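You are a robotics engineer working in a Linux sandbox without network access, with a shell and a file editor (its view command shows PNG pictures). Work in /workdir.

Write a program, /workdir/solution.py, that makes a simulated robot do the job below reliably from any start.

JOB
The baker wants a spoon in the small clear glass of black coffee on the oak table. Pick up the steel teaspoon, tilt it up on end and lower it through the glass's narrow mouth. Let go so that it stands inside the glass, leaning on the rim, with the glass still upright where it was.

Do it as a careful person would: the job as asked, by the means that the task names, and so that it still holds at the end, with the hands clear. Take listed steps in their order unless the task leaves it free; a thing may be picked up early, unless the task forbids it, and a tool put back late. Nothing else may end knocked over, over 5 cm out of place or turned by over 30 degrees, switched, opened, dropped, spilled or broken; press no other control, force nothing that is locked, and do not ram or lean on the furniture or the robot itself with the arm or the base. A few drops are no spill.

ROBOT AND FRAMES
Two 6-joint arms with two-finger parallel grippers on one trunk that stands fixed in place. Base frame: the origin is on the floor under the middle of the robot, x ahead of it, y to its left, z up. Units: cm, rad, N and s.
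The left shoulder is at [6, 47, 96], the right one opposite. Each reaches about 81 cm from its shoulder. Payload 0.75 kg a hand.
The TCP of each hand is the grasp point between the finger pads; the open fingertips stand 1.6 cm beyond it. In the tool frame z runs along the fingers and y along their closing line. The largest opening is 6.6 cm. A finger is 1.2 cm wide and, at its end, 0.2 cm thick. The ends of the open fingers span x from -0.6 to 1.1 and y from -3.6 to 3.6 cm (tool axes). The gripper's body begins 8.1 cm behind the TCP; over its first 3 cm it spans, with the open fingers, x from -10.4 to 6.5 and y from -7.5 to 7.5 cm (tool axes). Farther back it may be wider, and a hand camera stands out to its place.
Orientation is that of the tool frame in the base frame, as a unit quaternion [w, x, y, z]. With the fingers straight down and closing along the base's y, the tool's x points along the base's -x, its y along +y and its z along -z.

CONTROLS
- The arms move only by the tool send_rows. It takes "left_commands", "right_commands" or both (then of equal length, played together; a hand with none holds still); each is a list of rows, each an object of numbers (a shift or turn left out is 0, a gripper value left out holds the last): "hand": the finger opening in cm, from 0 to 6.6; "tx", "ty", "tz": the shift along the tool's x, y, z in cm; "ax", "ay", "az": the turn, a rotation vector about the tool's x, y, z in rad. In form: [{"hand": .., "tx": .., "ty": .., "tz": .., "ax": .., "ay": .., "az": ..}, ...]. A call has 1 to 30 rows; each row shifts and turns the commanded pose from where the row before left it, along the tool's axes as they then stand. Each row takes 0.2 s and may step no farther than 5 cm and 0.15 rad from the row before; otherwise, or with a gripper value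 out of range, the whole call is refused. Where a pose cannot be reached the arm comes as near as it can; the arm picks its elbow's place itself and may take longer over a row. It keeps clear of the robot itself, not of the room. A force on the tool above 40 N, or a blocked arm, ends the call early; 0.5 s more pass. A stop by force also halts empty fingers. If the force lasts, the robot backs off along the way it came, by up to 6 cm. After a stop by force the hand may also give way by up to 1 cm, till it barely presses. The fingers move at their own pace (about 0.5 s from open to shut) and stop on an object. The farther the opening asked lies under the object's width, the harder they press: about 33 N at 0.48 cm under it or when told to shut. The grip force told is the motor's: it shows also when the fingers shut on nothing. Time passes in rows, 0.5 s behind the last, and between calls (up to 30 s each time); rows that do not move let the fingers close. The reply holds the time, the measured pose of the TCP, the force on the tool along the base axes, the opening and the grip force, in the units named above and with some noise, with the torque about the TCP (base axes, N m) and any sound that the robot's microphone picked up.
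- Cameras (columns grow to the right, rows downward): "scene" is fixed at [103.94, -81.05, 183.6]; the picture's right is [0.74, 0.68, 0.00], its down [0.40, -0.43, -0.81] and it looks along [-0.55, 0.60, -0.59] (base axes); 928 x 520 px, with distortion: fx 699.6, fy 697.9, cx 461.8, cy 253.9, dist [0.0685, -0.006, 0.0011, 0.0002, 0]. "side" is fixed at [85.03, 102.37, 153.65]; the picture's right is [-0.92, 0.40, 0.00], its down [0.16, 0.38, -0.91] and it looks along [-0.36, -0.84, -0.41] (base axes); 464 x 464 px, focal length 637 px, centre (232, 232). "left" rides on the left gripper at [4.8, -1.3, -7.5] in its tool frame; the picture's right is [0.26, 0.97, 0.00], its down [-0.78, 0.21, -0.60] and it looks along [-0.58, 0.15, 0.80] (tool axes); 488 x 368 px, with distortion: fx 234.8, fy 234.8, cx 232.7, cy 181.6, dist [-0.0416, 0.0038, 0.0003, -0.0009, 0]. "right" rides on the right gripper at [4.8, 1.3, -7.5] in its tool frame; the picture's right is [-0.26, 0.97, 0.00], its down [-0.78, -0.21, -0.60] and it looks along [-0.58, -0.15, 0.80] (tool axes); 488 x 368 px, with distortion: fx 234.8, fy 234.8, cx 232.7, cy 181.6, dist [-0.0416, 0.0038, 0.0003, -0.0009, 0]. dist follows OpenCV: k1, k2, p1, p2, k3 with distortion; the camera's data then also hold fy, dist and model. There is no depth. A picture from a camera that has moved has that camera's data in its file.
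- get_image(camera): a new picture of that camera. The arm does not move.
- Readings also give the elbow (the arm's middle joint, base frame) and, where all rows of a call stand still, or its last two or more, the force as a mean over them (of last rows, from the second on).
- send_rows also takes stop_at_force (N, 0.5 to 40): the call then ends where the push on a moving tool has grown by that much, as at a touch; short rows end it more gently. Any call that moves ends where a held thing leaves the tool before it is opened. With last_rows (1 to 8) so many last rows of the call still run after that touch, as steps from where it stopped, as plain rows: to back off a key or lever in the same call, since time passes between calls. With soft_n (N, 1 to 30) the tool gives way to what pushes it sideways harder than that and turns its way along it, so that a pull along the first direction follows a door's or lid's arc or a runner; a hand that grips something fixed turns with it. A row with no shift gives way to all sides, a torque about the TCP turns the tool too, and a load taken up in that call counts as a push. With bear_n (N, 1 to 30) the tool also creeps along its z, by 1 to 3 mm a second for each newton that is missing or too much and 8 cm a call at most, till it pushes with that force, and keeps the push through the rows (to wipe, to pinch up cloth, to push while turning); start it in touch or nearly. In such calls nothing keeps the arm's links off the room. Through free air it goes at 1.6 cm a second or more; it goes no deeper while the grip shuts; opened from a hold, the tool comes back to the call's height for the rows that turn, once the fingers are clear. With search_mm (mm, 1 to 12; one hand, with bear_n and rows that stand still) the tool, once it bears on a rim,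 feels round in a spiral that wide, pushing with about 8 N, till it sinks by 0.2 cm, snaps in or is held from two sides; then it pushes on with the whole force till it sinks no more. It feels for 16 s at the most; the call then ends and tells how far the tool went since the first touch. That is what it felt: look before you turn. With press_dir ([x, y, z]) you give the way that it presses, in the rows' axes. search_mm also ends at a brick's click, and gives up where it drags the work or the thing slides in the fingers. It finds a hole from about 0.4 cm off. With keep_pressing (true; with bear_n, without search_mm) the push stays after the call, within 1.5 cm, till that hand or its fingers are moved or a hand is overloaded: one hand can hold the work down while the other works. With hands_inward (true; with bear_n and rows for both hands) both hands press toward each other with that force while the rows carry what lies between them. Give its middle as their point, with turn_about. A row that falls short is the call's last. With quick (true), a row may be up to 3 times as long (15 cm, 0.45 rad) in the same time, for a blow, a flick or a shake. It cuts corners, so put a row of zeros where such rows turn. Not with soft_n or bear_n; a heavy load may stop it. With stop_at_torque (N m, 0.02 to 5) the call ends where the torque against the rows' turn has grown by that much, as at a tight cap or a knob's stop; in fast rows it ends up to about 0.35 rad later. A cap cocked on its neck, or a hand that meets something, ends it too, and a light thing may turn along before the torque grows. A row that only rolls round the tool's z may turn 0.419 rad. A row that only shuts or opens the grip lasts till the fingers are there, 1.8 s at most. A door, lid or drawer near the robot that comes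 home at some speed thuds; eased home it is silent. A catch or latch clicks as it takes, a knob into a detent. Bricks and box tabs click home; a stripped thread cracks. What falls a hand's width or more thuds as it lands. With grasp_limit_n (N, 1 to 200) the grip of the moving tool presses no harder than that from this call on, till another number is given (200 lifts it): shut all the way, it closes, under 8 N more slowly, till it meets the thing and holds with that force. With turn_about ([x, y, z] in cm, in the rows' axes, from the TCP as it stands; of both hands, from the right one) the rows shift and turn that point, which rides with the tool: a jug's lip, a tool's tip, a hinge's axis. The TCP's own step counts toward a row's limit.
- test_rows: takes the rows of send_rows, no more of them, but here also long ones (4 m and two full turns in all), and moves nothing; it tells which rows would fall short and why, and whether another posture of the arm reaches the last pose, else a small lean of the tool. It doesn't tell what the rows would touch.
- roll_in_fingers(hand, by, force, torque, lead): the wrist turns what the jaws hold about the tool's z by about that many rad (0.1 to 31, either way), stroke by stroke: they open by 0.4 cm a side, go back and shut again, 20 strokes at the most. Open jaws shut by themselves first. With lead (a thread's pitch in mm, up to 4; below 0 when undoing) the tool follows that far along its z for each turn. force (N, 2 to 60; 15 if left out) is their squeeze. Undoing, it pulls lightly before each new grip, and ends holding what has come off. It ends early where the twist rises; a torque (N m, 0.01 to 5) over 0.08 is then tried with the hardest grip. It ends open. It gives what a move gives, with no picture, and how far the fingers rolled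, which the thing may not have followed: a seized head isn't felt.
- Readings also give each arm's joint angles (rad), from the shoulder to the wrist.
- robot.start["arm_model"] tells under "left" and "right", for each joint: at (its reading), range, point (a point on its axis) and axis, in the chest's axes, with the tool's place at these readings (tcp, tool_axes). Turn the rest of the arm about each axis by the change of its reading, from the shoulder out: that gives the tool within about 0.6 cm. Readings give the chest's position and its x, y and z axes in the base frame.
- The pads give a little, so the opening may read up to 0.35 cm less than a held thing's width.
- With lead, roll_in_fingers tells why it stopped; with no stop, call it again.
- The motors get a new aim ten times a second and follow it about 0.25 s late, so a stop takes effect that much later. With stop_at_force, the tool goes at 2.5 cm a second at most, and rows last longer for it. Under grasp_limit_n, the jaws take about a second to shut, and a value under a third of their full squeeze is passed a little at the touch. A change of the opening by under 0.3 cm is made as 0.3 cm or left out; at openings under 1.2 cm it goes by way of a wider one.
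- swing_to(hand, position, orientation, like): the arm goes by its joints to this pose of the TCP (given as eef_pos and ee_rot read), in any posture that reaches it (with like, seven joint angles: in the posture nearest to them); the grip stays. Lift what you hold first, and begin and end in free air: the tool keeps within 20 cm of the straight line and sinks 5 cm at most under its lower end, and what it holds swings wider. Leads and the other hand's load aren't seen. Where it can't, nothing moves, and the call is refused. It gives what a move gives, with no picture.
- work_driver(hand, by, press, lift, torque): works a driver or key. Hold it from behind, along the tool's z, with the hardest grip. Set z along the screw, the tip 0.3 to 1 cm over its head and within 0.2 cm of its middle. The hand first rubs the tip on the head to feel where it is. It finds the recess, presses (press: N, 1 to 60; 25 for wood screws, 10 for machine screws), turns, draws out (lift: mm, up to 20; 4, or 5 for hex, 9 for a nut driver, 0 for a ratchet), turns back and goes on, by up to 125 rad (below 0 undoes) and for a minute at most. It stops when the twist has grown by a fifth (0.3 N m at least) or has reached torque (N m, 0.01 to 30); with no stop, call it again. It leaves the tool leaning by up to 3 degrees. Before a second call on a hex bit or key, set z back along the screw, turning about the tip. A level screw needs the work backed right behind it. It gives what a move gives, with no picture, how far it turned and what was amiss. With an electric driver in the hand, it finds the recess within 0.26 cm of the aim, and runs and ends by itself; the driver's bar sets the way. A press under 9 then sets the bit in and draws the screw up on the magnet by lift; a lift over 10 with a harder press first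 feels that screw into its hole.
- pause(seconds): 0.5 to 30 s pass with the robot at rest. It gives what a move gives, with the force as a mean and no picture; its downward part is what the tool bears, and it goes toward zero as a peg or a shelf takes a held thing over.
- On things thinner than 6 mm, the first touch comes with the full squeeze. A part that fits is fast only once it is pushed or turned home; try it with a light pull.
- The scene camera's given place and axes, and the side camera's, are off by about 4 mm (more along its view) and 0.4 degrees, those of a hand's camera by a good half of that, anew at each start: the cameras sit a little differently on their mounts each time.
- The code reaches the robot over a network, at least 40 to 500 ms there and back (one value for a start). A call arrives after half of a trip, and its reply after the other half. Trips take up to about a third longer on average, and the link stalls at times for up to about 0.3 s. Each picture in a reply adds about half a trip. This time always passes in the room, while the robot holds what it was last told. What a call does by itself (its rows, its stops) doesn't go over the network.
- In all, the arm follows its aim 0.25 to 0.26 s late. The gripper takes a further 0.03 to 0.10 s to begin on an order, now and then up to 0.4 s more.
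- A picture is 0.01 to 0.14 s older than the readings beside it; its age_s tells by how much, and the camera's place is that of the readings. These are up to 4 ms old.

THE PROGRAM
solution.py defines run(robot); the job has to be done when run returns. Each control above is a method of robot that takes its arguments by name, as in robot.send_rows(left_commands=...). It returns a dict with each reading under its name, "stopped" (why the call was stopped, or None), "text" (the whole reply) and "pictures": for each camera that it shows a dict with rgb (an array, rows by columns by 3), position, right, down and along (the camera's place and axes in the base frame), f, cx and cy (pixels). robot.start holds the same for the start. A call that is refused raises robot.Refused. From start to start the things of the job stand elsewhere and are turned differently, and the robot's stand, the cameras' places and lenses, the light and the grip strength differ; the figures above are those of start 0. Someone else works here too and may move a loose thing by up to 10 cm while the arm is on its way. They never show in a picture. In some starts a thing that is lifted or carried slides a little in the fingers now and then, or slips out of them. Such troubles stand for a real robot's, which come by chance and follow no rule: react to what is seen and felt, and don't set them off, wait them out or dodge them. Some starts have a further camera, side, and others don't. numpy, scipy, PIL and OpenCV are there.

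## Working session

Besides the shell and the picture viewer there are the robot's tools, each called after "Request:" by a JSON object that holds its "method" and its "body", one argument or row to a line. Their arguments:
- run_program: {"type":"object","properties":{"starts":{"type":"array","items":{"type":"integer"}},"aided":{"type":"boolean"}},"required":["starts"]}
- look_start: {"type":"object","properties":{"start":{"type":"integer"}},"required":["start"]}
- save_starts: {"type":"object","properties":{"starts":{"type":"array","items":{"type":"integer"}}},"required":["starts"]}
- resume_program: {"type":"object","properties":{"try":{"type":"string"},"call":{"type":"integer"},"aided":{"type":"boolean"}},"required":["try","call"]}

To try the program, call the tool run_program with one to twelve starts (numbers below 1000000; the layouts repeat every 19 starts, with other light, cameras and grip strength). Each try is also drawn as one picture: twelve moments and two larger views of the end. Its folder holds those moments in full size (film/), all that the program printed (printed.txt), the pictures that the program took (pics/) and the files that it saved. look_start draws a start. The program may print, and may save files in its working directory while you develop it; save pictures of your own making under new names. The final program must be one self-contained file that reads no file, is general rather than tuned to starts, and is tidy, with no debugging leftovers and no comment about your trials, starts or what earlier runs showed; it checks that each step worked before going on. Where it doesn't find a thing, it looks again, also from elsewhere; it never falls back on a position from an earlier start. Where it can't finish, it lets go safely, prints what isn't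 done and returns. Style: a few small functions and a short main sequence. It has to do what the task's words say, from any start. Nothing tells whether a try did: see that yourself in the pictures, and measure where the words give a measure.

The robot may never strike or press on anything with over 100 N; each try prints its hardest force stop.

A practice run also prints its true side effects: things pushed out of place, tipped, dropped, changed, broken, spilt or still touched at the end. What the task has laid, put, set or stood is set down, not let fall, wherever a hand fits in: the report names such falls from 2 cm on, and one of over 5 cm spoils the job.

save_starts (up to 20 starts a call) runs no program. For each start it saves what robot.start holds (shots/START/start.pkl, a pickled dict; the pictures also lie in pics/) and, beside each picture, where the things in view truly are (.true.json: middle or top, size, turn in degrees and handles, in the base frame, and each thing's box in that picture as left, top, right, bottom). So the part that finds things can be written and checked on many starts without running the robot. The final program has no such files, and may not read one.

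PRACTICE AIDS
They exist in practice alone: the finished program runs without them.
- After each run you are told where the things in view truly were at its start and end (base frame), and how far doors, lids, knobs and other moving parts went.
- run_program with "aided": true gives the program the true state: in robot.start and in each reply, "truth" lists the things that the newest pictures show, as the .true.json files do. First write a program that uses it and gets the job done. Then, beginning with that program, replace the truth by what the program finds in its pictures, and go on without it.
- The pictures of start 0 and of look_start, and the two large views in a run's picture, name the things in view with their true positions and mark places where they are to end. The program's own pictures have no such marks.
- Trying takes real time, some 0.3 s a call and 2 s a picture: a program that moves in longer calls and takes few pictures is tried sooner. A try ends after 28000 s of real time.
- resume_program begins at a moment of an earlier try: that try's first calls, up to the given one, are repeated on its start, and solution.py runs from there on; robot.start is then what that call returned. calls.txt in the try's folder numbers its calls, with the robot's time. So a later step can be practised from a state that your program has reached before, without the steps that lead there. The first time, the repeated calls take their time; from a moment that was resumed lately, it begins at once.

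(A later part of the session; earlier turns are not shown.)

View /tmp/m0.png

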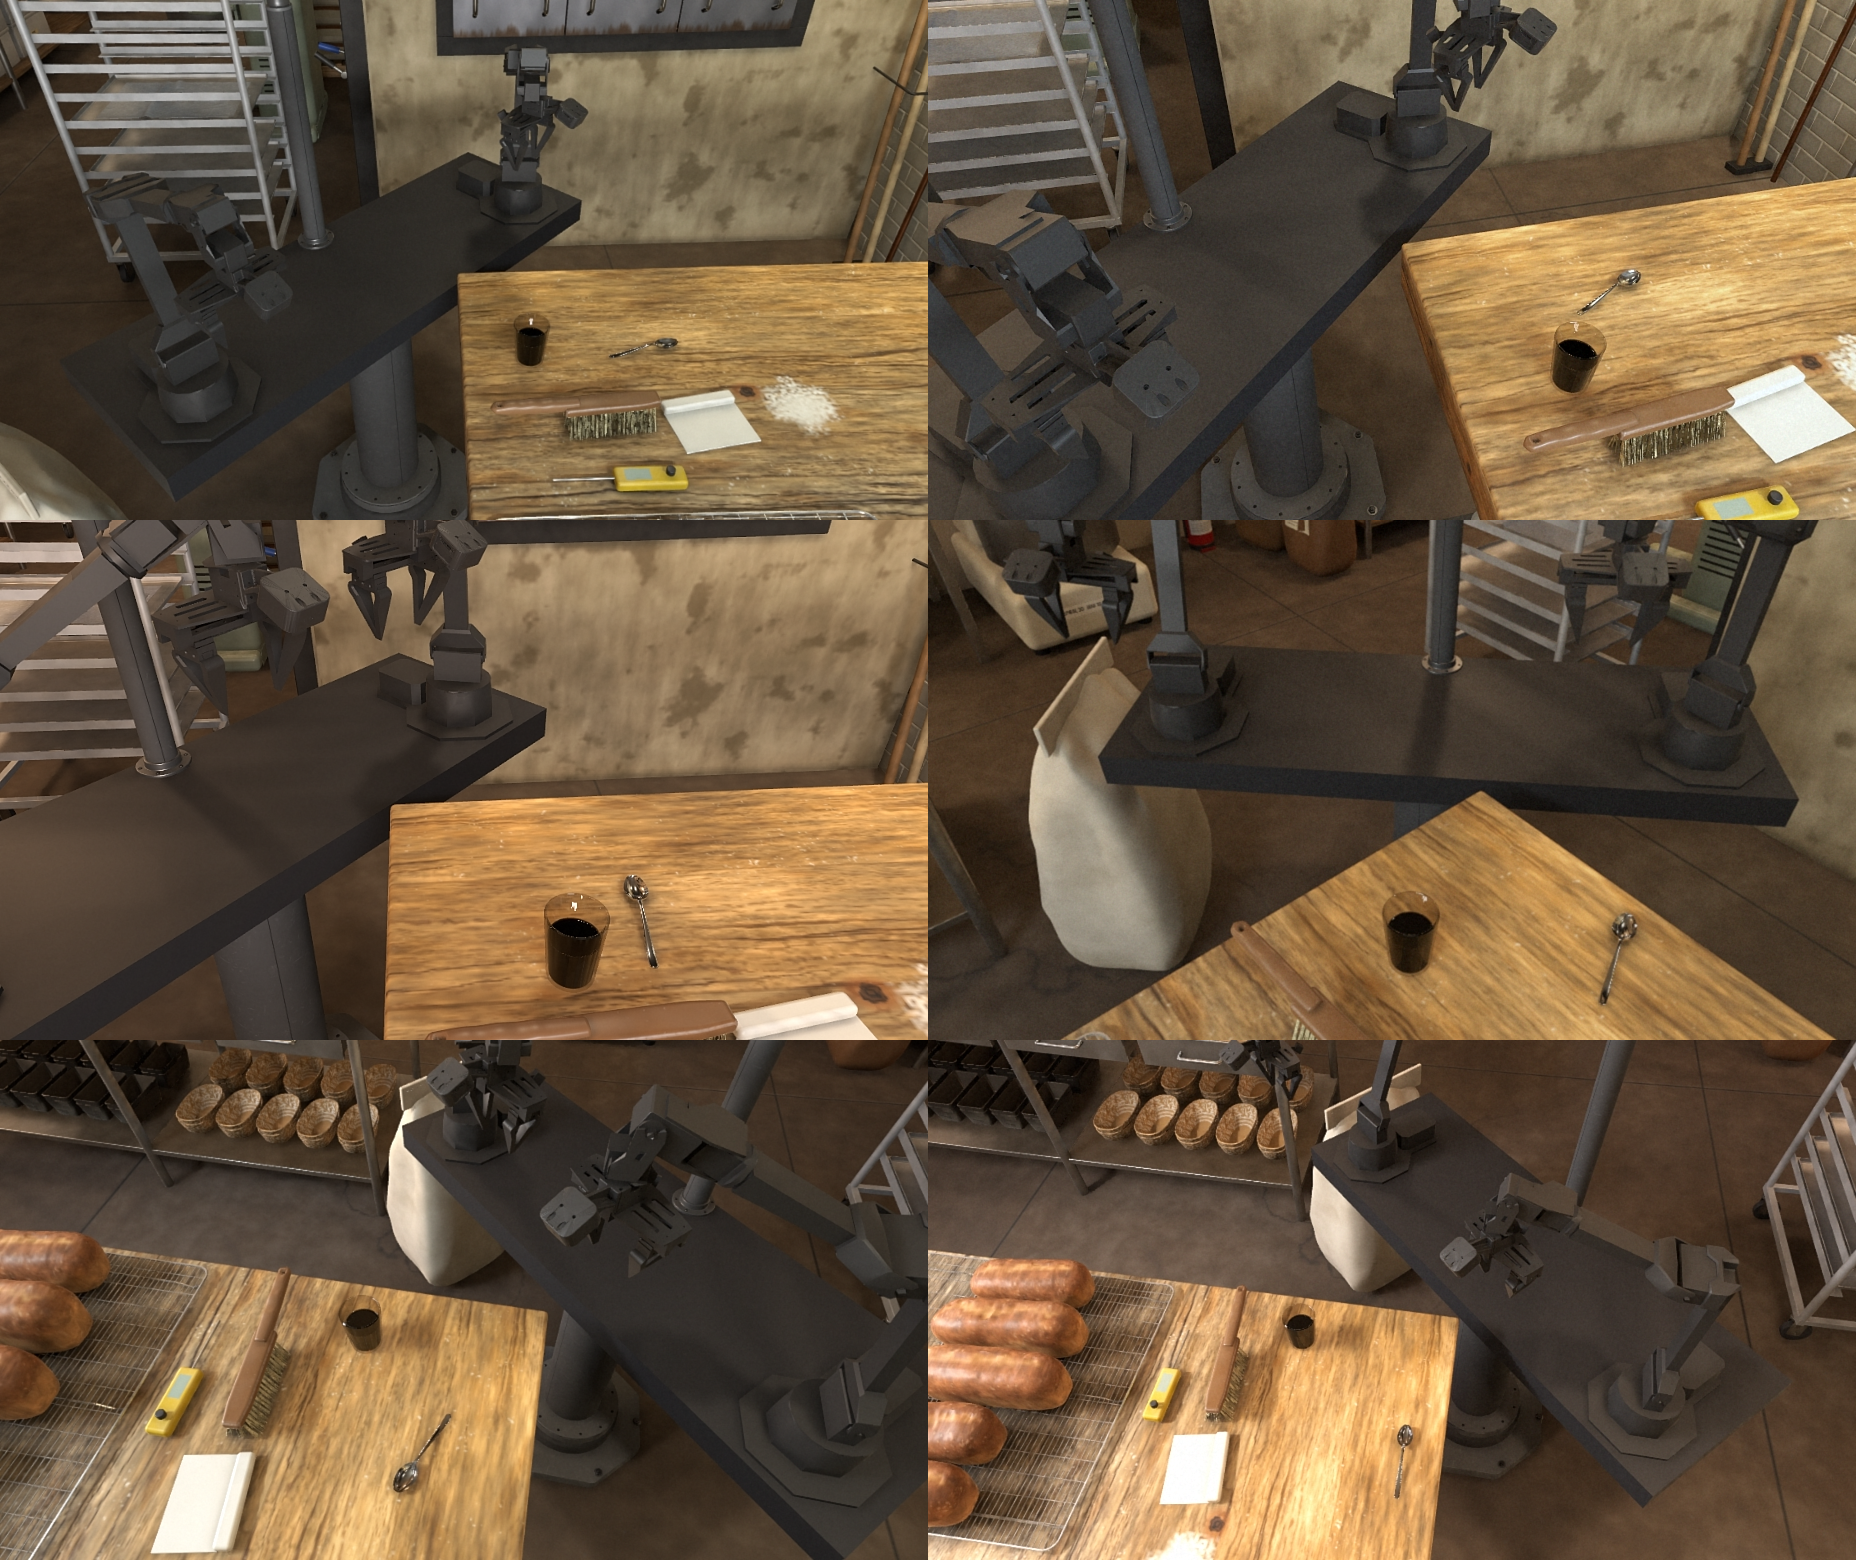

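View /tmp/m1.png

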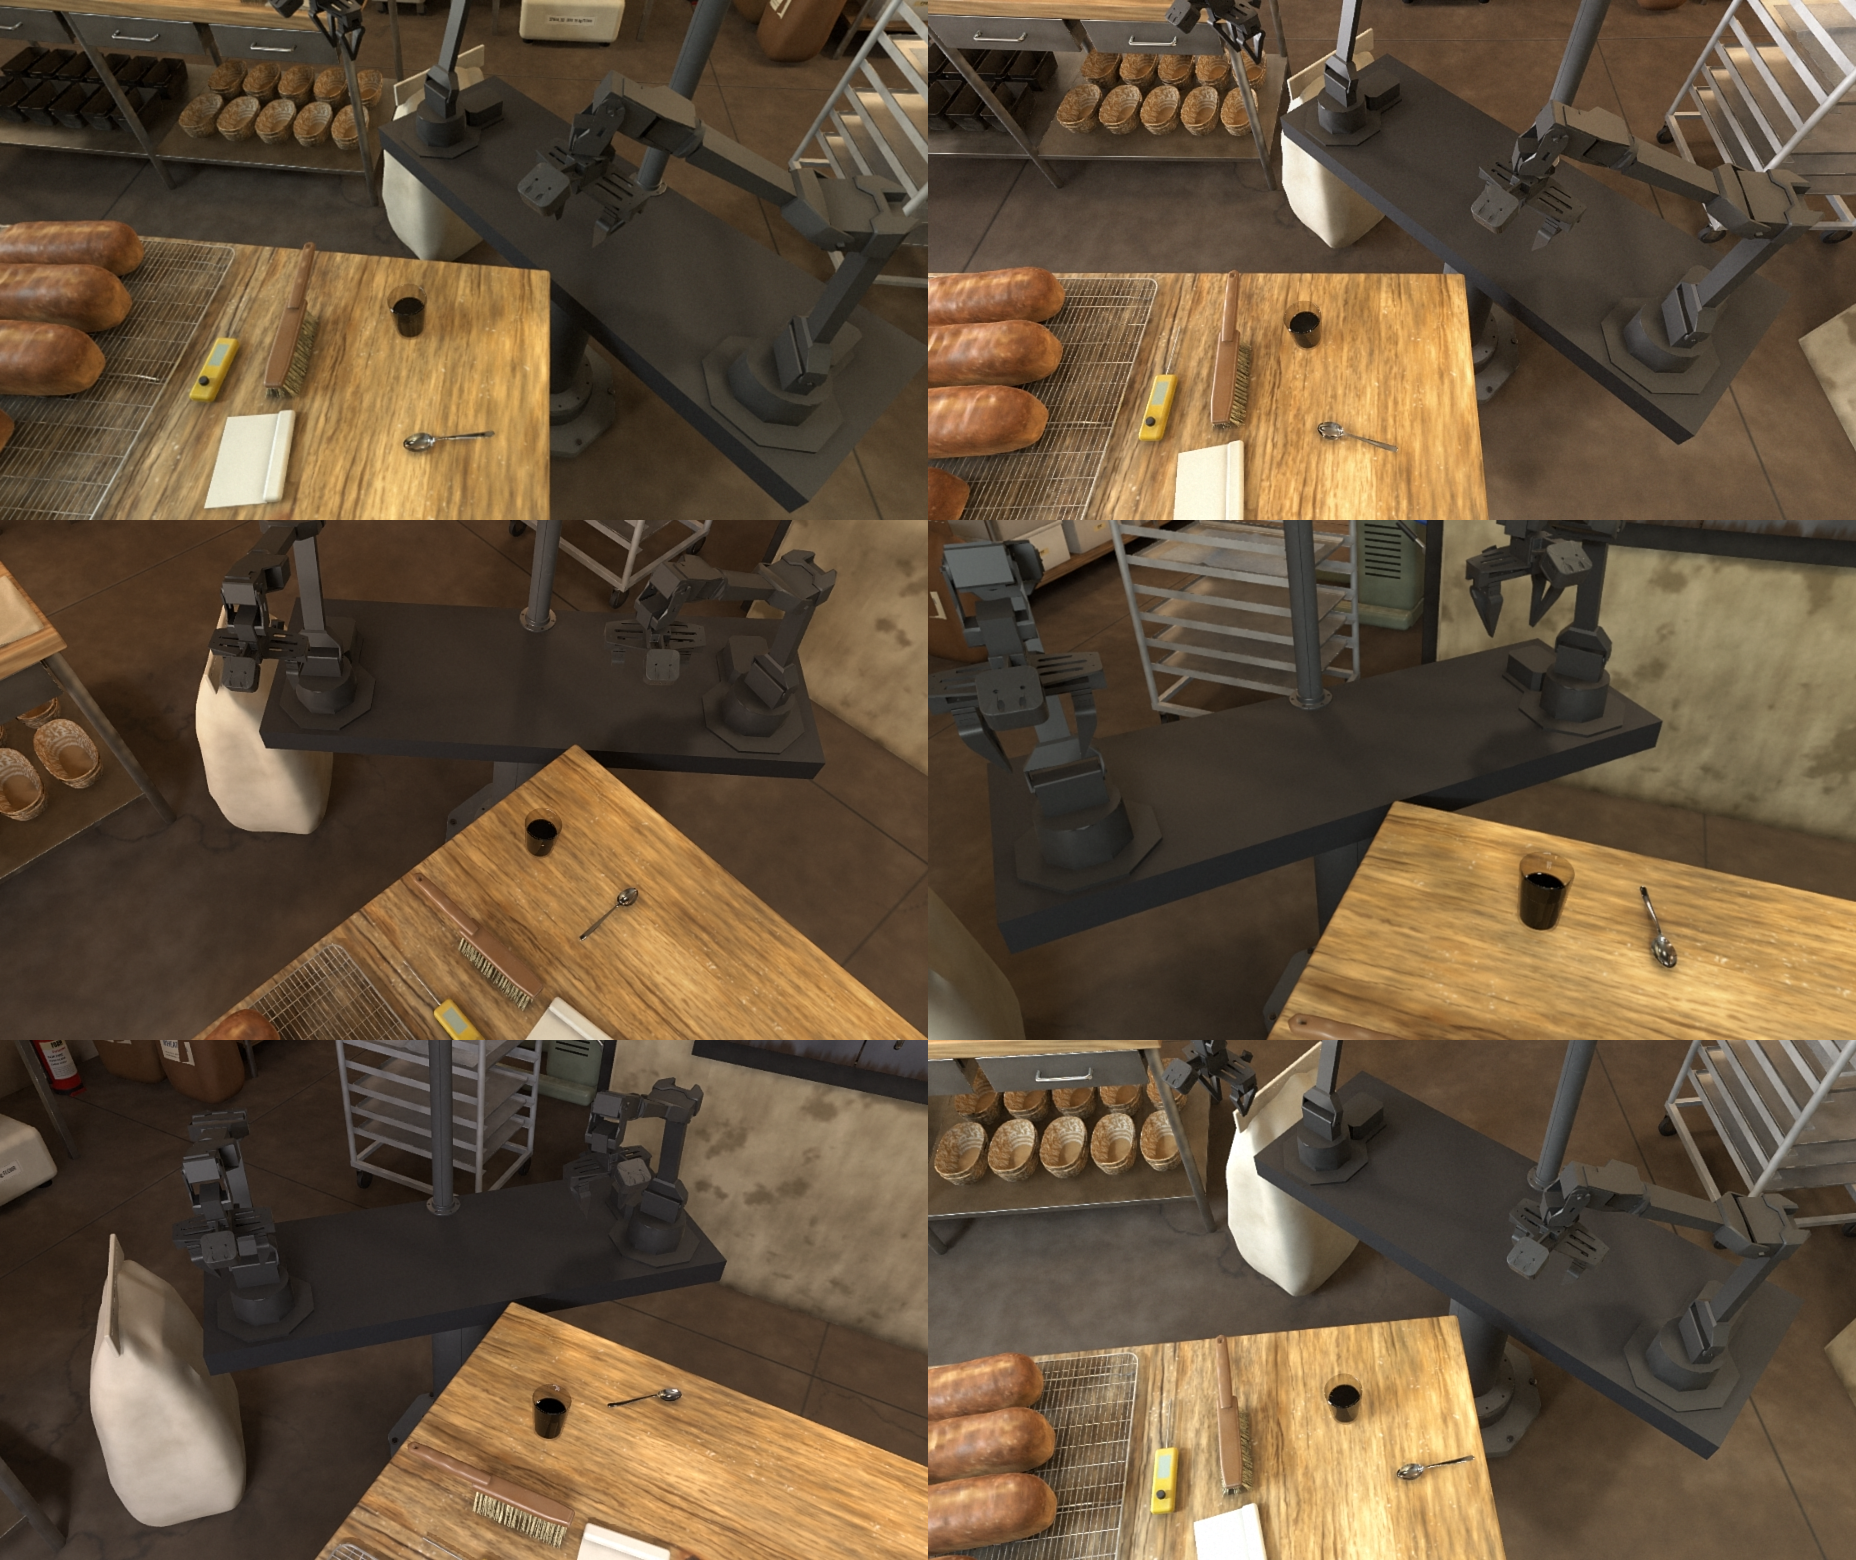

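View /tmp/m2.png

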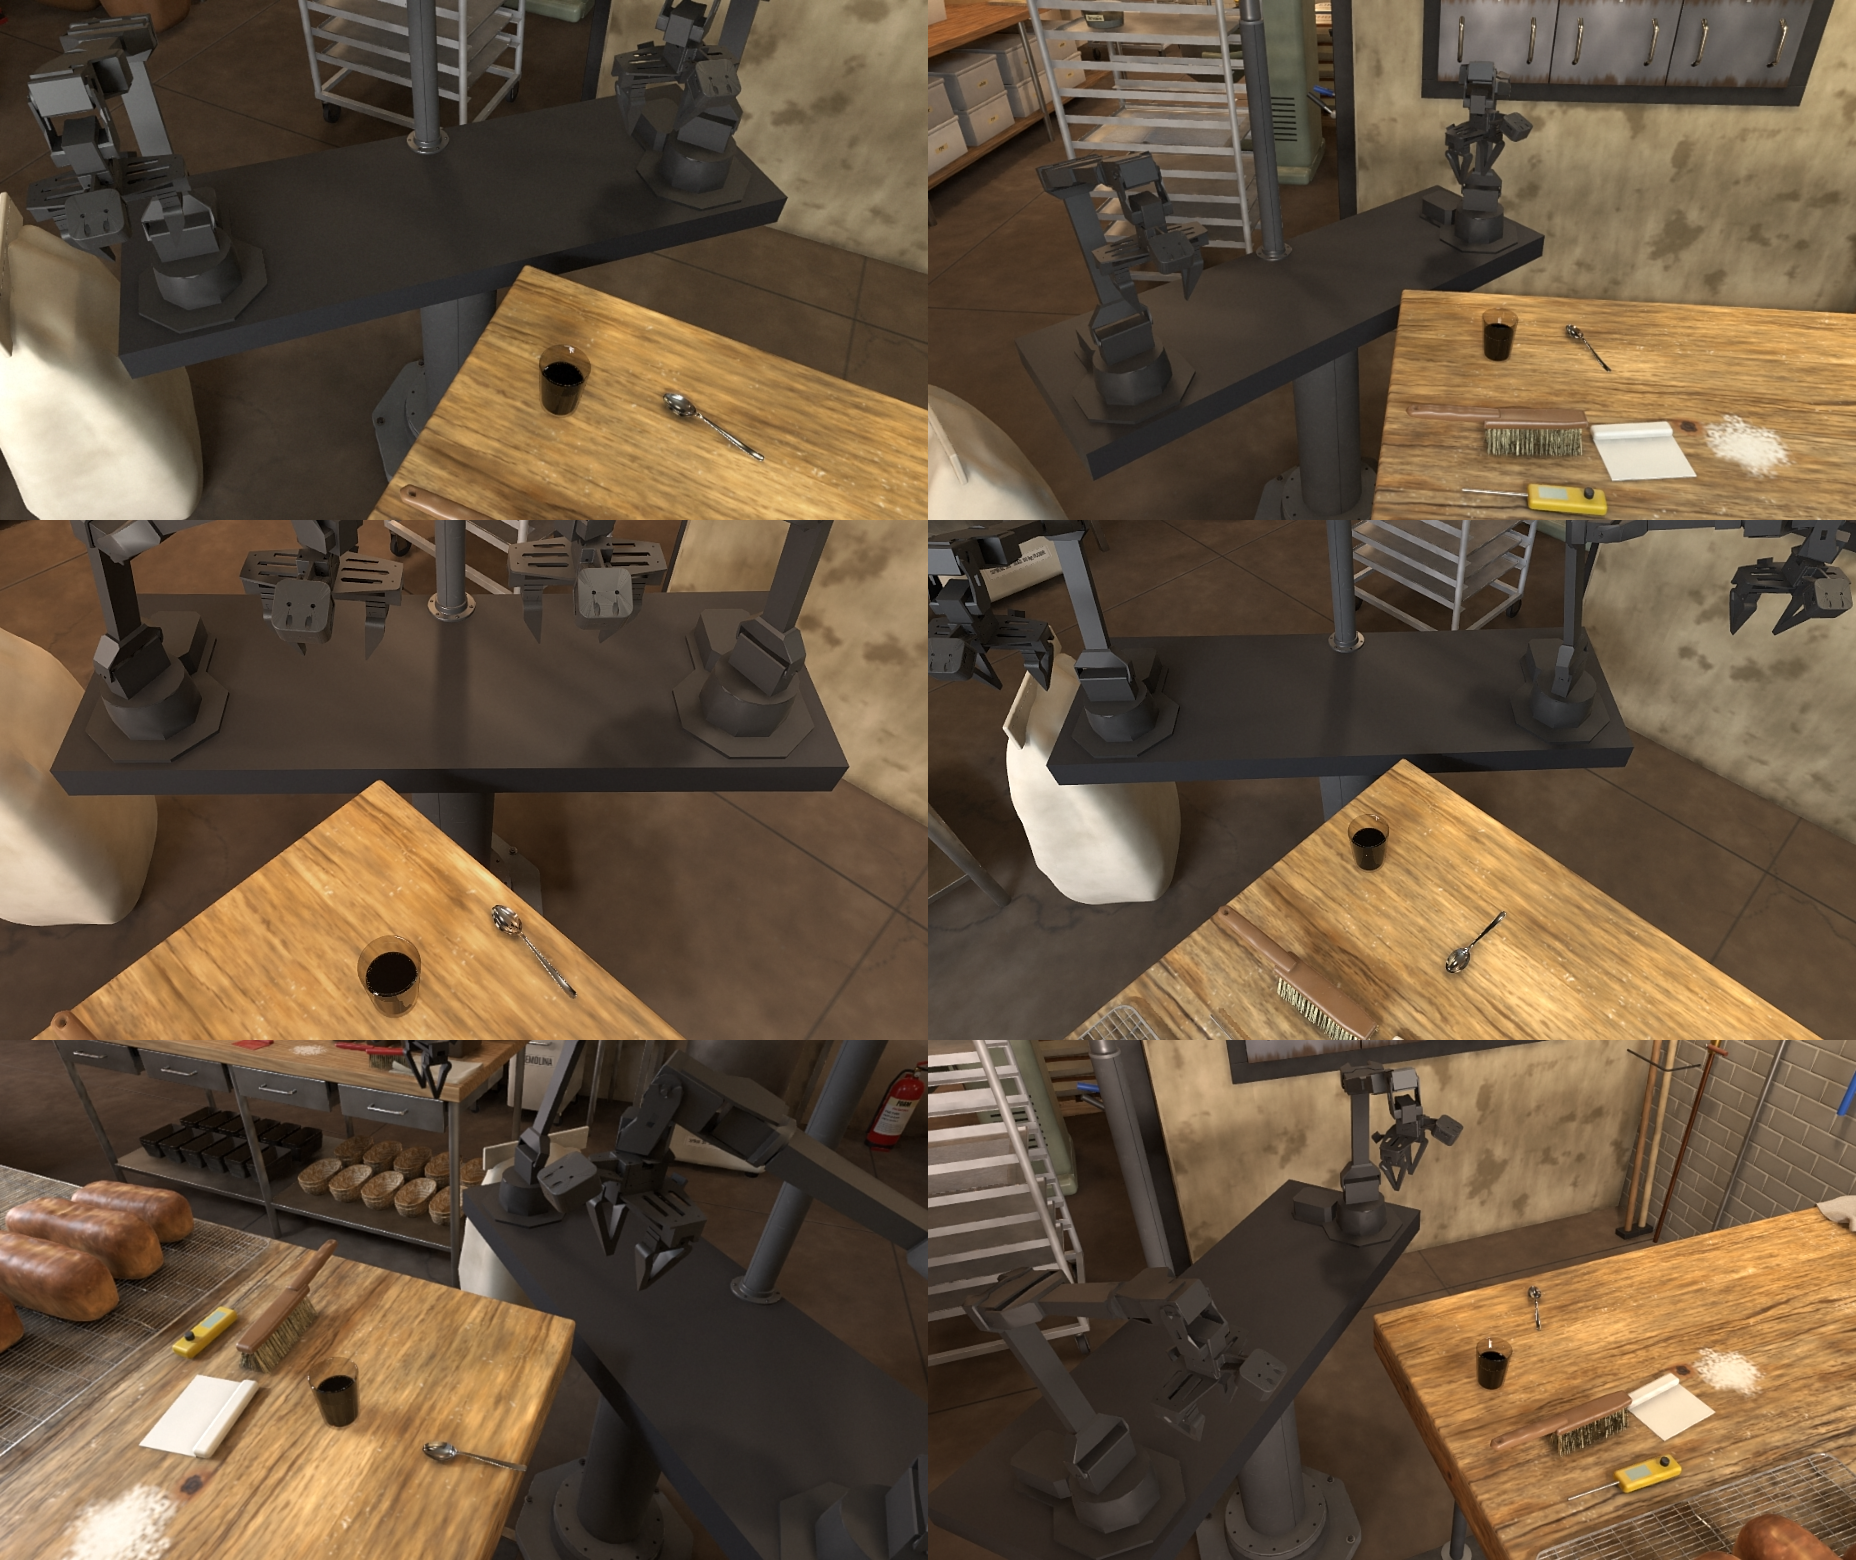

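```bash
mkdir -p /workdir/dev; cd /workdir/dev; cat > kin.py <<'EOF'
import numpy as np
from scipy.spatial.transform import Rotation as Rot
UP=np.array([0,0,1.])
def unit(v): return np.asarray(v,float)/np.linalg.norm(v)
def rot(v): return Rot.from_rotvec(v).as_matrix()
def quat(R): return Rot.from_matrix(R).as_quat(scalar_first=True).tolist()
def mat(q): return Rot.from_quat(q,scalar_first=True).as_matrix()
class Kin:
    def __init__(s,start,side):
        m=start['arm_model'][side]
        s.at=np.array(m['at']); s.range=np.array(m['range'])
        C=np.array(start['chest axes']).T; c=np.array(start['chest position'])
        s.point=np.array(m['point'])@C.T+c; s.axis=np.array(m['axis'])@C.T
        s.tcp=C@np.array(m['tcp'])+c; s.R=Rot.from_matrix(C@np.array(m['tool_axes']).T).as_matrix()
    def fk(s,q):
        R=np.eye(3); t=np.zeros(3); P=[];A=[]
        for i in range(7):
            P.append(R@s.point[i]+t); A.append(R@s.axis[i])
            Ri=rot(s.axis[i]*(q[i]-s.at[i]))
            t=t+R@(s.point[i]-Ri@s.point[i]); R=R@Ri
        return R@s.tcp+t,R@s.R,np.array(P),np.array(A)
    def ik(s,p,R,q):
        q=np.array(q,float)
        for it in range(100):
            p0,R0,P,A=s.fk(q)
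            e=np.r_[p-p0,20*Rot.from_matrix(R@R0.T).as_rotvec()]
            if np.linalg.norm(e)<.01: break
            J=np.c_[np.cross(A,p0-P),20*A].T
            d=J.T@np.linalg.solve(J@J.T+1.0*np.eye(6),e)
            q=q+d*min(1,.3/np.abs(d).max())
            q[3]=max(q[3],.25)
        return q,np.linalg.norm(e)
EOF
python3 -c "
from kin import *
import pickle,json
np.set_printoptions(precision=3,suppress=True)
d=pickle.load(open('../shots/0/start.pkl','rb'))
for side in ('left','right'):
    k=Kin(d,side)
    p,R,P,A=k.fk(np.zeros(7)); print(p,R,P,A,sep='\n')
for s in range(19):
    t=json.load(open(f'../shots/{s}/pics/000_scene.true.json'))['things']
    c=np.array(t[0]['centre'][:2]); y=np.radians(t[0]['yaw']); u=np.array([np.cos(y),np.sin(y)]); g=np.array(t[1]['centre'][:2])
    S=np.array([6,47]); h=c-5*u
    rad=np.degrees(np.arctan2(*(h-S)[::-1]))
    print(s,'r grip %.1f r neck %.1f rel yaw %.0f  glass r %.1f  grip-glass %.1f'%(np.linalg.norm(h-S),np.linalg.norm(c+u-S),(t[0]['yaw']-rad+180)%360-180,np.linalg.norm(g-S),np.linalg.norm(g-h)))
"

```

```text
[ 11.962  46.997 175.972]
[[ 1.     0.001 -0.001]
 [-0.001  1.    -0.   ]
 [ 0.001  0.     1.   ]]
[[  6.01   47.     91.2  ]
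 [  6.01   47.     96.   ]
 [  6.01   47.     96.   ]
 [ 11.964  46.999 125.999]
 [ 11.967  47.003 145.999]
 [ 11.964  46.998 156.002]
 [ 11.969  47.004 166.472]]
[[ 0.  0. -1.]
 [-0.  1.  0.]
 [ 0.  0.  0.]
 [-0.  1.  0.]
 [ 0.  0. -1.]
 [-0.  1.  0.]
 [ 0.  0. -1.]]
[ 11.962 -46.996 175.966]
[[ 1.    -0.001 -0.001]
 [ 0.001  1.     0.   ]
 [ 0.001 -0.     1.   ]]
[[  6.01  -47.     91.19 ]
 [  6.01  -47.     96.   ]
 [  6.01  -47.     96.   ]
 [ 11.966 -46.997 125.998]
 [ 11.969 -47.    146.   ]
 [ 11.969 -46.997 155.996]
 [ 11.972 -46.995 166.466]]
[[ 0.  0.  1.]
 [ 0.  1.  0.]
 [ 0.  0.  0.]
 [ 0.  1. -0.]
 [ 0.  0.  1.]
 [-0.  1. -0.]
 [-0.  0.  1.]]
0 r grip 66.4 r neck 66.5 rel yaw 92  glass r 65.6  grip-glass 16.8
1 r grip 60.2 r neck 59.1 rel yaw 104  glass r 71.1  grip-glass 14.3
2 r grip 70.9 r neck 65.2 rel yaw 160  glass r 71.1  grip-glass 9.4
3 r grip 62.1 r neck 56.2 rel yaw -177  glass r 72.6  grip-glass 22.9
4 r grip 58.1 r neck 61.7 rel yaw 56  glass r 72.7  grip-glass 20.3
5 r grip 52.4 r neck 49.7 rel yaw -119  glass r 69.4  grip-glass 36.9
6 r grip 51.1 r neck 57.1 rel yaw -4  glass r 62.7  grip-glass 23.0
7 r grip 58.3 r neck 63.3 rel yaw -36  glass r 69.0  grip-glass 24.8
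8 r grip 66.9 r neck 61.0 rel yaw 169  glass r 60.6  grip-glass 18.3
9 r grip 59.1 r neck 65.1 rel yaw -1  glass r 65.3  grip-glass 15.2
10 r grip 58.9 r neck 56.3 rel yaw 118  glass r 69.2  grip-glass 14.4
11 r grip 50.2 r neck 56.1 rel yaw -13  glass r 67.0  grip-glass 22.8
12 r grip 64.0 r neck 61.2 rel yaw -120  glass r 65.0  grip-glass 24.5
13 r grip 64.3 r neck 58.3 rel yaw -174  glass r 59.4  grip-glass 19.5
14 r grip 58.9 r neck 57.5 rel yaw -106  glass r 72.2  grip-glass 19.1
15 r grip 58.2 r neck 63.7 rel yaw -24  glass r 59.5  grip-glass 23.1
16 r grip 44.5 r neck 50.5 rel yaw 1  glass r 69.5  grip-glass 25.2
17 r grip 61.7 r neck 57.4 rel yaw 138  glass r 69.8  grip-glass 20.1
18 r grip 57.9 r neck 58.1 rel yaw 90  glass r 68.6  grip-glass 11.6
```

```bash
cd /workdir; cat dev/kin.py > solution.py; cat >> solution.py <<'EOF'
import pickle,os,time
LOG=[]
def show(tag,r,goal=None):
    p=np.array(r['left_eef_pos']); R=mat(r['left_ee_rot'])
    s=f"{tag} t={r['time_s']} p={p} F={r['left_ft_force']} gap={r['left_finger_gap']} g={r['left_grasp_force']} stop={r['stopped']} pics={list(r.get('pictures',{}))} q={r['left_joint angles']}"
    if goal: s+=f" err={np.round(p-goal[0],2)} rot={np.round(np.degrees(Rot.from_matrix(R@goal[1].T).as_rotvec()),2)}"
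    print(s); LOG.append((tag,r,goal))
def rows(p0,R0,p1,R1,step=2.5,ang=.1,hand=None):
    w=Rot.from_matrix(R0.T@R1).as_rotvec()
    n=int(max(1,np.ceil(np.linalg.norm(p1-p0)/step),np.ceil(np.linalg.norm(w)/ang)))
    out=[]
    for i in range(n):
        t=(R0@rot(w*i/n)).T@(p1-p0)/n
        d=dict(zip(('tx','ty','tz','ax','ay','az'),map(float,np.r_[t,w/n])))
        if hand is not None: d['hand']=hand
        out.append(d)
    return out
def run(robot):
    print(os.getcwd(),os.path.exists('/workdir/dev/kin.py'))
    st=robot.start; k=Kin(st,'left')
    print(st['truth'])
    T={t['name']:t for t in (st['truth']['things'] if isinstance(st['truth'],dict) else st['truth'])}
    sp=T['teaspoon']; c=np.array(sp['centre']); y=np.radians(sp['yaw']); u=np.array([np.cos(y),np.sin(y),0])
    g=c-5*u; g[2]=90
    def frame(lean):
        z=np.sin(lean)*u-np.cos(lean)*UP; yy=np.cross(UP,u)
        return np.c_[np.cross(yy,z),yy,z]
    R=frame(.35); p=g-R[:,2]*14
    q,e=k.ik(p,R,st['left_joint angles']); print(q,e)
    r=robot.swing_to(hand='left',position=p.tolist(),orientation=quat(R),like=q.tolist()); show('swing',r,(p,R)); print(r['text'])
    for cam in ('left','scene'):
        r=robot.get_image(camera=cam); show('img',r,(p,R))
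    print(r['text'])
    for d,hand in ((9,3.0),(6,3.0),(4,2.0)):
        p1=g-R[:,2]*d
        r=robot.send_rows(left_commands=rows(p,R,p1,R,hand=hand)); p=p1; show('down',r,(p,R))
        if d==9: print(r['text'])
        r=robot.pause(seconds=1); show('pause',r,(p,R))
        r=robot.get_image(camera='left'); show('img',r,(p,R))
    for cam in ('scene','side'):
        r=robot.get_image(camera=cam); show('img',r,(p,R))
    for dp in ([0,0,.3],[0,0,.3],[0,0,.3],[0,0,-.3],[0,0,-.3],[0,0,-.3],[0,.3,0],[0,.3,0],[0,.3,0],[0,-.3,0],[0,-.3,0],[0,-.3,0]):
        p1=p+dp
        r=robot.send_rows(left_commands=rows(p,R,p1,R)); p=p1; show('small',r,(p,R))
    p1=p+10*UP
    r=robot.send_rows(left_commands=rows(p,R,p1,R,hand=6.6)); p=p1; show('up',r,(p,R))
    # side view of the spoon
    v=np.cross(UP,u)
    for lean,d in ((.5,7),(.0,7)):
        z=np.sin(lean)*v-np.cos(lean)*UP; yy=np.cross(UP,v); R1=np.c_[np.cross(yy,z),yy,z]
        p1=c-v*6+UP*d
        r=robot.send_rows(left_commands=rows(p,R,p1,R1)); p=p1;R=R1; show('side',r,(p,R))
        r=robot.get_image(camera='left'); show('img',r,(p,R))
    pickle.dump(LOG,open('log.pkl','wb'))
EOF
```

```text
(no output)
```

Request:
{"method": "run_program", "body": {
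  "starts": [6],
  "aided": true
}}

```text
start 6: the program crashed; ended at 2 s after 2 calls; force stops 0; side effects: none; picture: runs/002_start6/film.png
truly, at the start (base frame, cm): teaspoon middle [56.3, 22.1, 90.7], turned -30.0 degrees; coffee glass middle [49.4, 1.7, 94.3], turned 97.0 degrees
truly, at the end (base frame, cm): teaspoon middle [56.3, 22.1, 90.7], turned -30.0 degrees; coffee glass middle [49.4, 1.7, 94.3], turned 97.0 degrees; white dough scraper middle [80.4, 5.8, 90.8], turned 55.0 degrees; flour brush middle [64.4, -10.6, 93.9], turned 50.0 degrees
/workdir/runs/002_start6 True
[{'name': 'teaspoon', 'centre': [56.3, 22.1, 90.7], 'size': [14.0, 2.9, 1.4], 'yaw': -30.0, 'tilt': 0, 'foot_top_z': [90.0, 91.4], 'handles': [[54.6, 23.0, 90.7]]}, {'name': 'coffee glass', 'centre': [49.4, 1.7, 94.3], 'size': [6.6, 6.4, 8.5], 'yaw': 97.0, 'tilt': 0, 'foot_top_z': [90.0, 98.5]}]
[ 0.43311301  0.12665525  0.          1.5474049   0.03450173  1.11979937
 -0.10100261] 0.0004996536302856618
swing t=1.8 p=[ 47.91  26.86 101.79] F=[14.4, -7.1, 4.9] gap=6.6 g=0.1 stop=None pics=[] q=[0.435, 0.157, 0.0, 1.545, 0.033, 1.127, -0.099] err=[ 0.1  -0.14 -1.36] rot=[ 0.87  1.83 -0.07]
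time_s: 1.8
left_eef_pos: [47.91, 26.86, 101.79]
left_ee_rot: [0.151, 0.256, 0.954, -0.042]
left_ft_force: [14.4, -7.1, 4.9]
left_wrist_torque: [0.19, 0.26, 0.04]
left_finger_gap: 6.6
left_grasp_force: 0.1
left_joint angles: [0.435, 0.157, 0.0, 1.545, 0.033, 1.127, -0.099]
left_elbow: [15.59, 42.49, 124.68]
right_eef_pos: [30.05, -47.01, 115.84]
right_ee_rot: [-0.003, 0.002, 1.0, 0.0]
right_ft_force: [0.3, -0.9, 1.7]
right_wrist_torque: [-0.03, 0.07, 0.0]
right_finger_gap: 6.6
right_grasp_force: 0.1
right_joint angles: [0.0, -0.335, 0.0, 1.583, 0.0, 1.901, 0.002]
right_elbow: [1.71, -47.01, 126.32]
chest position: [0.0, 0.01, 96.0]
chest axes: [[1.0, 0.0, 0.0], [0.0, 1.0, 0.0], [0.0, 0.0, 1.0]]
Traceback (most recent call last):
  File "solution.py", line 64, in run
    r=robot.get_image(camera=cam); show('img',r,(p,R))
                                   ~~~~^^^^^^^^^^^^^^^
  File "solution.py", line 36, in show
    p=np.array(r['left_eef_pos']); R=mat(r['left_ee_rot'])
               ~^^^^^^^^^^^^^^^^
KeyError: 'left_eef_pos'
```

```bash
cd /workdir; python3 - <<'EOF'
s=open('solution.py').read()
s=s.replace("""def show(tag,r,goal=None):
""","""def show(tag,r,goal=None):
    if 'left_eef_pos' not in r:
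        LOG.append((tag,r,goal)); return
""")
open('solution.py','w').write(s)
EOF
```

```text
(no output)
```

Request:
{"method": "run_program", "body": {
  "starts": [6],
  "aided": true
}}

```text
start 6: the program ran to its end; ended at 28 s after 31 calls; force stops 0; side effects: none; picture: runs/003_start6/film.png
truly, at the start (base frame, cm): teaspoon middle [56.3, 22.1, 90.7], turned -30.0 degrees; coffee glass middle [49.4, 1.7, 94.3], turned 97.0 degrees
truly, at the end (base frame, cm): teaspoon middle [56.3, 22.1, 90.7], turned -30.0 degrees; coffee glass middle [49.4, 1.7, 94.3], turned 97.0 degrees; white dough scraper middle [80.4, 5.8, 90.8], turned 55.0 degrees; flour brush middle [64.4, -10.6, 93.9], turned 50.0 degrees; probe thermometer button middle [81.3, -9.2, 92.5], slid to -0.0 (shut 0.0, open 0.4); probe thermometer middle [75.8, -14.7, 91.0], turned 45.0 degrees
truly, parts that move: probe thermometer button slides from 0 (shut) to 4 (open) mm: -0 at the start, -0 to -0 on the way, -0 at the end
.0] gap=2.0 g=0.1 stop=None pics=[] q=[0.442, 0.309, 0.0, 1.616, 0.038, 0.89, -0.099] err=[-0.43  0.11 -0.94] rot=[0.44 1.23 0.11]
small t=13.6 p=[50.35 25.38 93.54] F=[-12.6, 5.0, -3.5] gap=2.0 g=0.1 stop=None pics=[] q=[0.442, 0.309, 0.0, 1.611, 0.038, 0.899, -0.099] err=[-0.43  0.09 -1.12] rot=[0.5  1.46 0.13]
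small t=14.4 p=[50.43 25.37 93.64] F=[-5.8, 2.7, 1.5] gap=2.0 g=0.0 stop=None pics=[] q=[0.442, 0.309, 0.0, 1.607, 0.038, 0.899, -0.099] err=[-0.35  0.08 -0.72] rot=[0.44 1.23 0.11]
small t=15.2 p=[50.62 25.26 93.69] F=[-3.1, 1.3, 3.9] gap=2.0 g=0.1 stop=None pics=[] q=[0.442, 0.311, 0.0, 1.607, 0.038, 0.888, -0.099] err=[-0.16 -0.03 -0.37] rot=[0.21 0.82 0.11]
small t=16.0 p=[50.66 25.24 93.58] F=[4.0, -2.4, 6.9] gap=2.0 g=0.0 stop=None pics=[] q=[0.442, 0.311, 0.0, 1.611, 0.04, 0.88, -0.101] err=[-0.12 -0.05 -0.18] rot=[0.01 0.5  0.08]
small t=16.8 p=[50.66 25.5  93.39] F=[5.1, -2.1, 6.6] gap=2.0 g=0.0 stop=None pics=[] q=[0.435, 0.311, 0.0, 1.618, 0.042, 0.878, -0.108] err=[-0.12 -0.09 -0.37] rot=[0.15 0.58 0.09]
small t=17.6 p=[50.62 25.79 93.18] F=[6.4, -4.0, 4.7] gap=2.0 g=0.1 stop=None pics=[] q=[0.429, 0.311, 0.0, 1.625, 0.045, 0.874, -0.115] err=[-0.16 -0.1  -0.58] rot=[0.24 0.93 0.11]
small t=18.4 p=[50.61 26.1  92.98] F=[7.4, -3.2, 3.4] gap=2.0 g=0.0 stop=None pics=[] q=[0.424, 0.311, 0.0, 1.63, 0.045, 0.873, -0.122] err=[-0.17 -0.09 -0.78] rot=[0.41 1.12 0.12]
small t=19.2 p=[50.55 26.03 92.98] F=[1.4, 0.5, 2.3] gap=2.0 g=0.0 stop=None pics=[] q=[0.426, 0.311, 0.0, 1.63, 0.044, 0.873, -0.119] err=[-0.23  0.14 -0.78] rot=[0.53 1.08 0.03]
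small t=20.1 p=[50.44 25.78 92.97] F=[-9.2, 5.6, -0.2] gap=2.0 g=0.1 stop=None pics=[] q=[0.433, 0.311, 0.0, 1.63, 0.04, 0.873, -0.112] err=[-0.34  0.19 -0.79] rot=[0.53 1.08 0.03]
small t=20.9 p=[50.37 25.51 93.01] F=[-14.2, 7.8, -2.5] gap=2.0 g=0.0 stop=None pics=[] q=[0.44, 0.311, 0.0, 1.628, 0.037, 0.873, -0.103] err=[-0.41  0.22 -0.75] rot=[0.5  0.97 0.03]
up t=22.3 p=[ 50.82  25.16 101.22] F=[-1.5, 0.4, -7.7] gap=6.6 g=0.1 stop=None pics=[] q=[0.44, 0.286, 0.0, 1.377, 0.037, 1.183, -0.096] err=[ 0.04 -0.13 -2.54] rot=[ 1.1   2.96 -0.33]
side t=26.1 p=[53.2  16.97 96.8 ] F=[-19.3, 19.0, -3.7] gap=6.6 g=0.1 stop=None pics=[] q=[0.733, 0.97, 0.0, 0.387, -0.506, 1.871, 1.639] err=[-0.1   0.07 -0.9 ] rot=[ 0.36  0.97 -0.26]
side t=27.8 p=[53.25 17.01 94.85] F=[17.6, -11.1, 0.3] gap=6.6 g=0.0 stop=None pics=[] q=[0.567, 0.935, 0.0, 0.44, -0.007, 1.822, 1.62] err=[-0.05  0.11 -2.85] rot=[2.11 2.54 0.41]
```

```bash
cd /workdir/runs/003_start6; ls . pics; grep -v '^[a-z_ ]*:' printed.txt | cut -c1-220 | head -24; cat calls.txt | head -8 | cut -c1-200; python3 -c "
from PIL import Image
import glob
fs=sorted(glob.glob('pics/*left.png'))[1:]
im=Image.new('RGB',(488*3,368*2))
for i,f in enumerate(fs[:6]): im.paste(Image.open(f),((i%3)*488,(i//3)*368))
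im.resize((1830,920),Image.LANCZOS).save('/tmp/a.png')
"
```

```text
.:
calls.txt
film
film.png
log.pkl
pics
printed.txt
solution.py

pics:
000_left.json
000_left.png
000_right.json
000_right.png
000_scene.json
000_scene.png
000_side.json
000_side.png
002_left.json
002_left.png
003_scene.json
003_scene.png
006_left.json
006_left.png
010_left.json
010_left.png
013_left.json
013_left.png
014_scene.json
014_scene.png
015_side.json
015_side.png
032_left.json
032_left.png
035_left.json
035_left.png
/workdir/runs/003_start6 True
[{'name': 'teaspoon', 'centre': [56.3, 22.1, 90.7], 'size': [14.0, 2.9, 1.4], 'yaw': -30.0, 'tilt': 0, 'foot_top_z': [90.0, 91.4], 'handles': [[54.6, 23.0, 90.7]]}, {'name': 'coffee glass', 'centre': [49.4, 1.7, 94.3], '
[ 0.43311301  0.12665525  0.          1.5474049   0.03450173  1.11979937
 -0.10100261] 0.0004996536302856618
swing t=1.8 p=[ 47.9   26.88 101.8 ] F=[14.2, -7.1, 5.0] gap=6.6 g=0.1 stop=None pics=[] q=[0.433, 0.157, 0.0, 1.543, 0.037, 1.129, -0.099] err=[ 0.09 -0.12 -1.35] rot=[ 0.66  2.   -0.01]
taken
down t=3.1 p=[49.2  26.16 98.44] F=[3.7, -0.9, 6.3] gap=2.99 g=0.1 stop=None pics=[] q=[0.436, 0.211, 0.0, 1.59, 0.037, 1.0, -0.099] err=[-0.1   0.02 -0.01] rot=[0.12 0.47 0.1 ]
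left joints allow a turn about the tool's z of: [2.967, -3.142]
pause t=4.7 p=[49.2  26.13 98.3 ] F=[1.9, -0.1, 6.1] gap=2.99 g=0.1 stop=None pics=[] q=[0.436, 0.213, 0.0, 1.592, 0.037, 0.998, -0.099] err=[-0.1  -0.01 -0.15] rot=[0.12 0.47 0.1 ]
down t=6.0 p=[50.01 25.69 95.52] F=[3.0, -1.8, 6.3] gap=2.99 g=0.1 stop=None pics=[] q=[0.438, 0.265, 0.0, 1.613, 0.037, 0.923, -0.099] err=[-0.18  0.06 -0.12] rot=[0.07 0.37 0.21]
pause t=7.6 p=[50.01 25.65 95.36] F=[1.8, 0.1, 5.7] gap=2.99 g=0.1 stop=None pics=[] q=[0.44, 0.269, 0.0, 1.613, 0.038, 0.922, -0.099] err=[-0.18  0.02 -0.28] rot=[0.12 0.47 0.1 ]
down t=9.1 p=[50.58 25.36 93.59] F=[3.6, -1.7, 6.6] gap=2.0 g=0.0 stop=None pics=[] q=[0.44, 0.307, 0.0, 1.618, 0.038, 0.878, -0.099] err=[-0.2   0.07 -0.17] rot=[0.12 0.47 0.1 ]
pause t=10.7 p=[50.56 25.36 93.53] F=[1.4, -1.3, 5.6] gap=2.0 g=0.0 stop=None pics=[] q=[0.44, 0.307, 0.0, 1.618, 0.038, 0.878, -0.099] err=[-0.22  0.07 -0.23] rot=[0.15 0.58 0.09]
small t=12.0 p=[50.46 25.34 93.41] F=[-11.4, 6.3, -2.1] gap=2.0 g=0.1 stop=None pics=[] q=[0.442, 0.309, 0.0, 1.618, 0.038, 0.881, -0.099] err=[-0.32  0.05 -0.65] rot=[0.21 0.82 0.11]
small t=12.8 p=[50.35 25.4  93.42] F=[-14.4, 6.7, -4.0] gap=2.0 g=0.1 stop=None pics=[] q=[0.442, 0.309, 0.0, 1.616, 0.038, 0.89, -0.099] err=[-0.43  0.11 -0.94] rot=[0.44 1.23 0.11]
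small t=13.6 p=[50.35 25.38 93.54] F=[-12.6, 5.0, -3.5] gap=2.0 g=0.1 stop=None pics=[] q=[0.442, 0.309, 0.0, 1.611, 0.038, 0.899, -0.099] err=[-0.43  0.09 -1.12] rot=[0.5  1.46 0.13]
small t=14.4 p=[50.43 25.37 93.64] F=[-5.8, 2.7, 1.5] gap=2.0 g=0.0 stop=None pics=[] q=[0.442, 0.309, 0.0, 1.607, 0.038, 0.899, -0.099] err=[-0.35  0.08 -0.72] rot=[0.44 1.23 0.11]
small t=15.2 p=[50.62 25.26 93.69] F=[-3.1, 1.3, 3.9] gap=2.0 g=0.1 stop=None pics=[] q=[0.442, 0.311, 0.0, 1.607, 0.038, 0.888, -0.099] err=[-0.16 -0.03 -0.37] rot=[0.21 0.82 0.11]
small t=16.0 p=[50.66 25.24 93.58] F=[4.0, -2.4, 6.9] gap=2.0 g=0.0 stop=None pics=[] q=[0.442, 0.311, 0.0, 1.611, 0.04, 0.88, -0.101] err=[-0.12 -0.05 -0.18] rot=[0.01 0.5  0.08]
small t=16.8 p=[50.66 25.5  93.39] F=[5.1, -2.1, 6.6] gap=2.0 g=0.0 stop=None pics=[] q=[0.435, 0.311, 0.0, 1.618, 0.042, 0.878, -0.108] err=[-0.12 -0.09 -0.37] rot=[0.15 0.58 0.09]
small t=17.6 p=[50.62 25.79 93.18] F=[6.4, -4.0, 4.7] gap=2.0 g=0.1 stop=None pics=[] q=[0.429, 0.311, 0.0, 1.625, 0.045, 0.874, -0.115] err=[-0.16 -0.1  -0.58] rot=[0.24 0.93 0.11]
small t=18.4 p=[50.61 26.1  92.98] F=[7.4, -3.2, 3.4] gap=2.0 g=0.0 stop=None pics=[] q=[0.424, 0.311, 0.0, 1.63, 0.045, 0.873, -0.122] err=[-0.17 -0.09 -0.78] rot=[0.41 1.12 0.12]
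small t=19.2 p=[50.55 26.03 92.98] F=[1.4, 0.5, 2.3] gap=2.0 g=0.0 stop=None pics=[] q=[0.426, 0.311, 0.0, 1.63, 0.044, 0.873, -0.119] err=[-0.23  0.14 -0.78] rot=[0.53 1.08 0.03]
small t=20.1 p=[50.44 25.78 92.97] F=[-9.2, 5.6, -0.2] gap=2.0 g=0.1 stop=None pics=[] q=[0.433, 0.311, 0.0, 1.63, 0.04, 0.873, -0.112] err=[-0.34  0.19 -0.79] rot=[0.53 1.08 0.03]
1 1.8 s swing_to
2 1.9 s get_image
3 2.0 s get_image
4 3.1 s send_rows
5 4.7 s pause
6 4.8 s get_image
7 6.0 s send_rows
8 7.6 s pause
```

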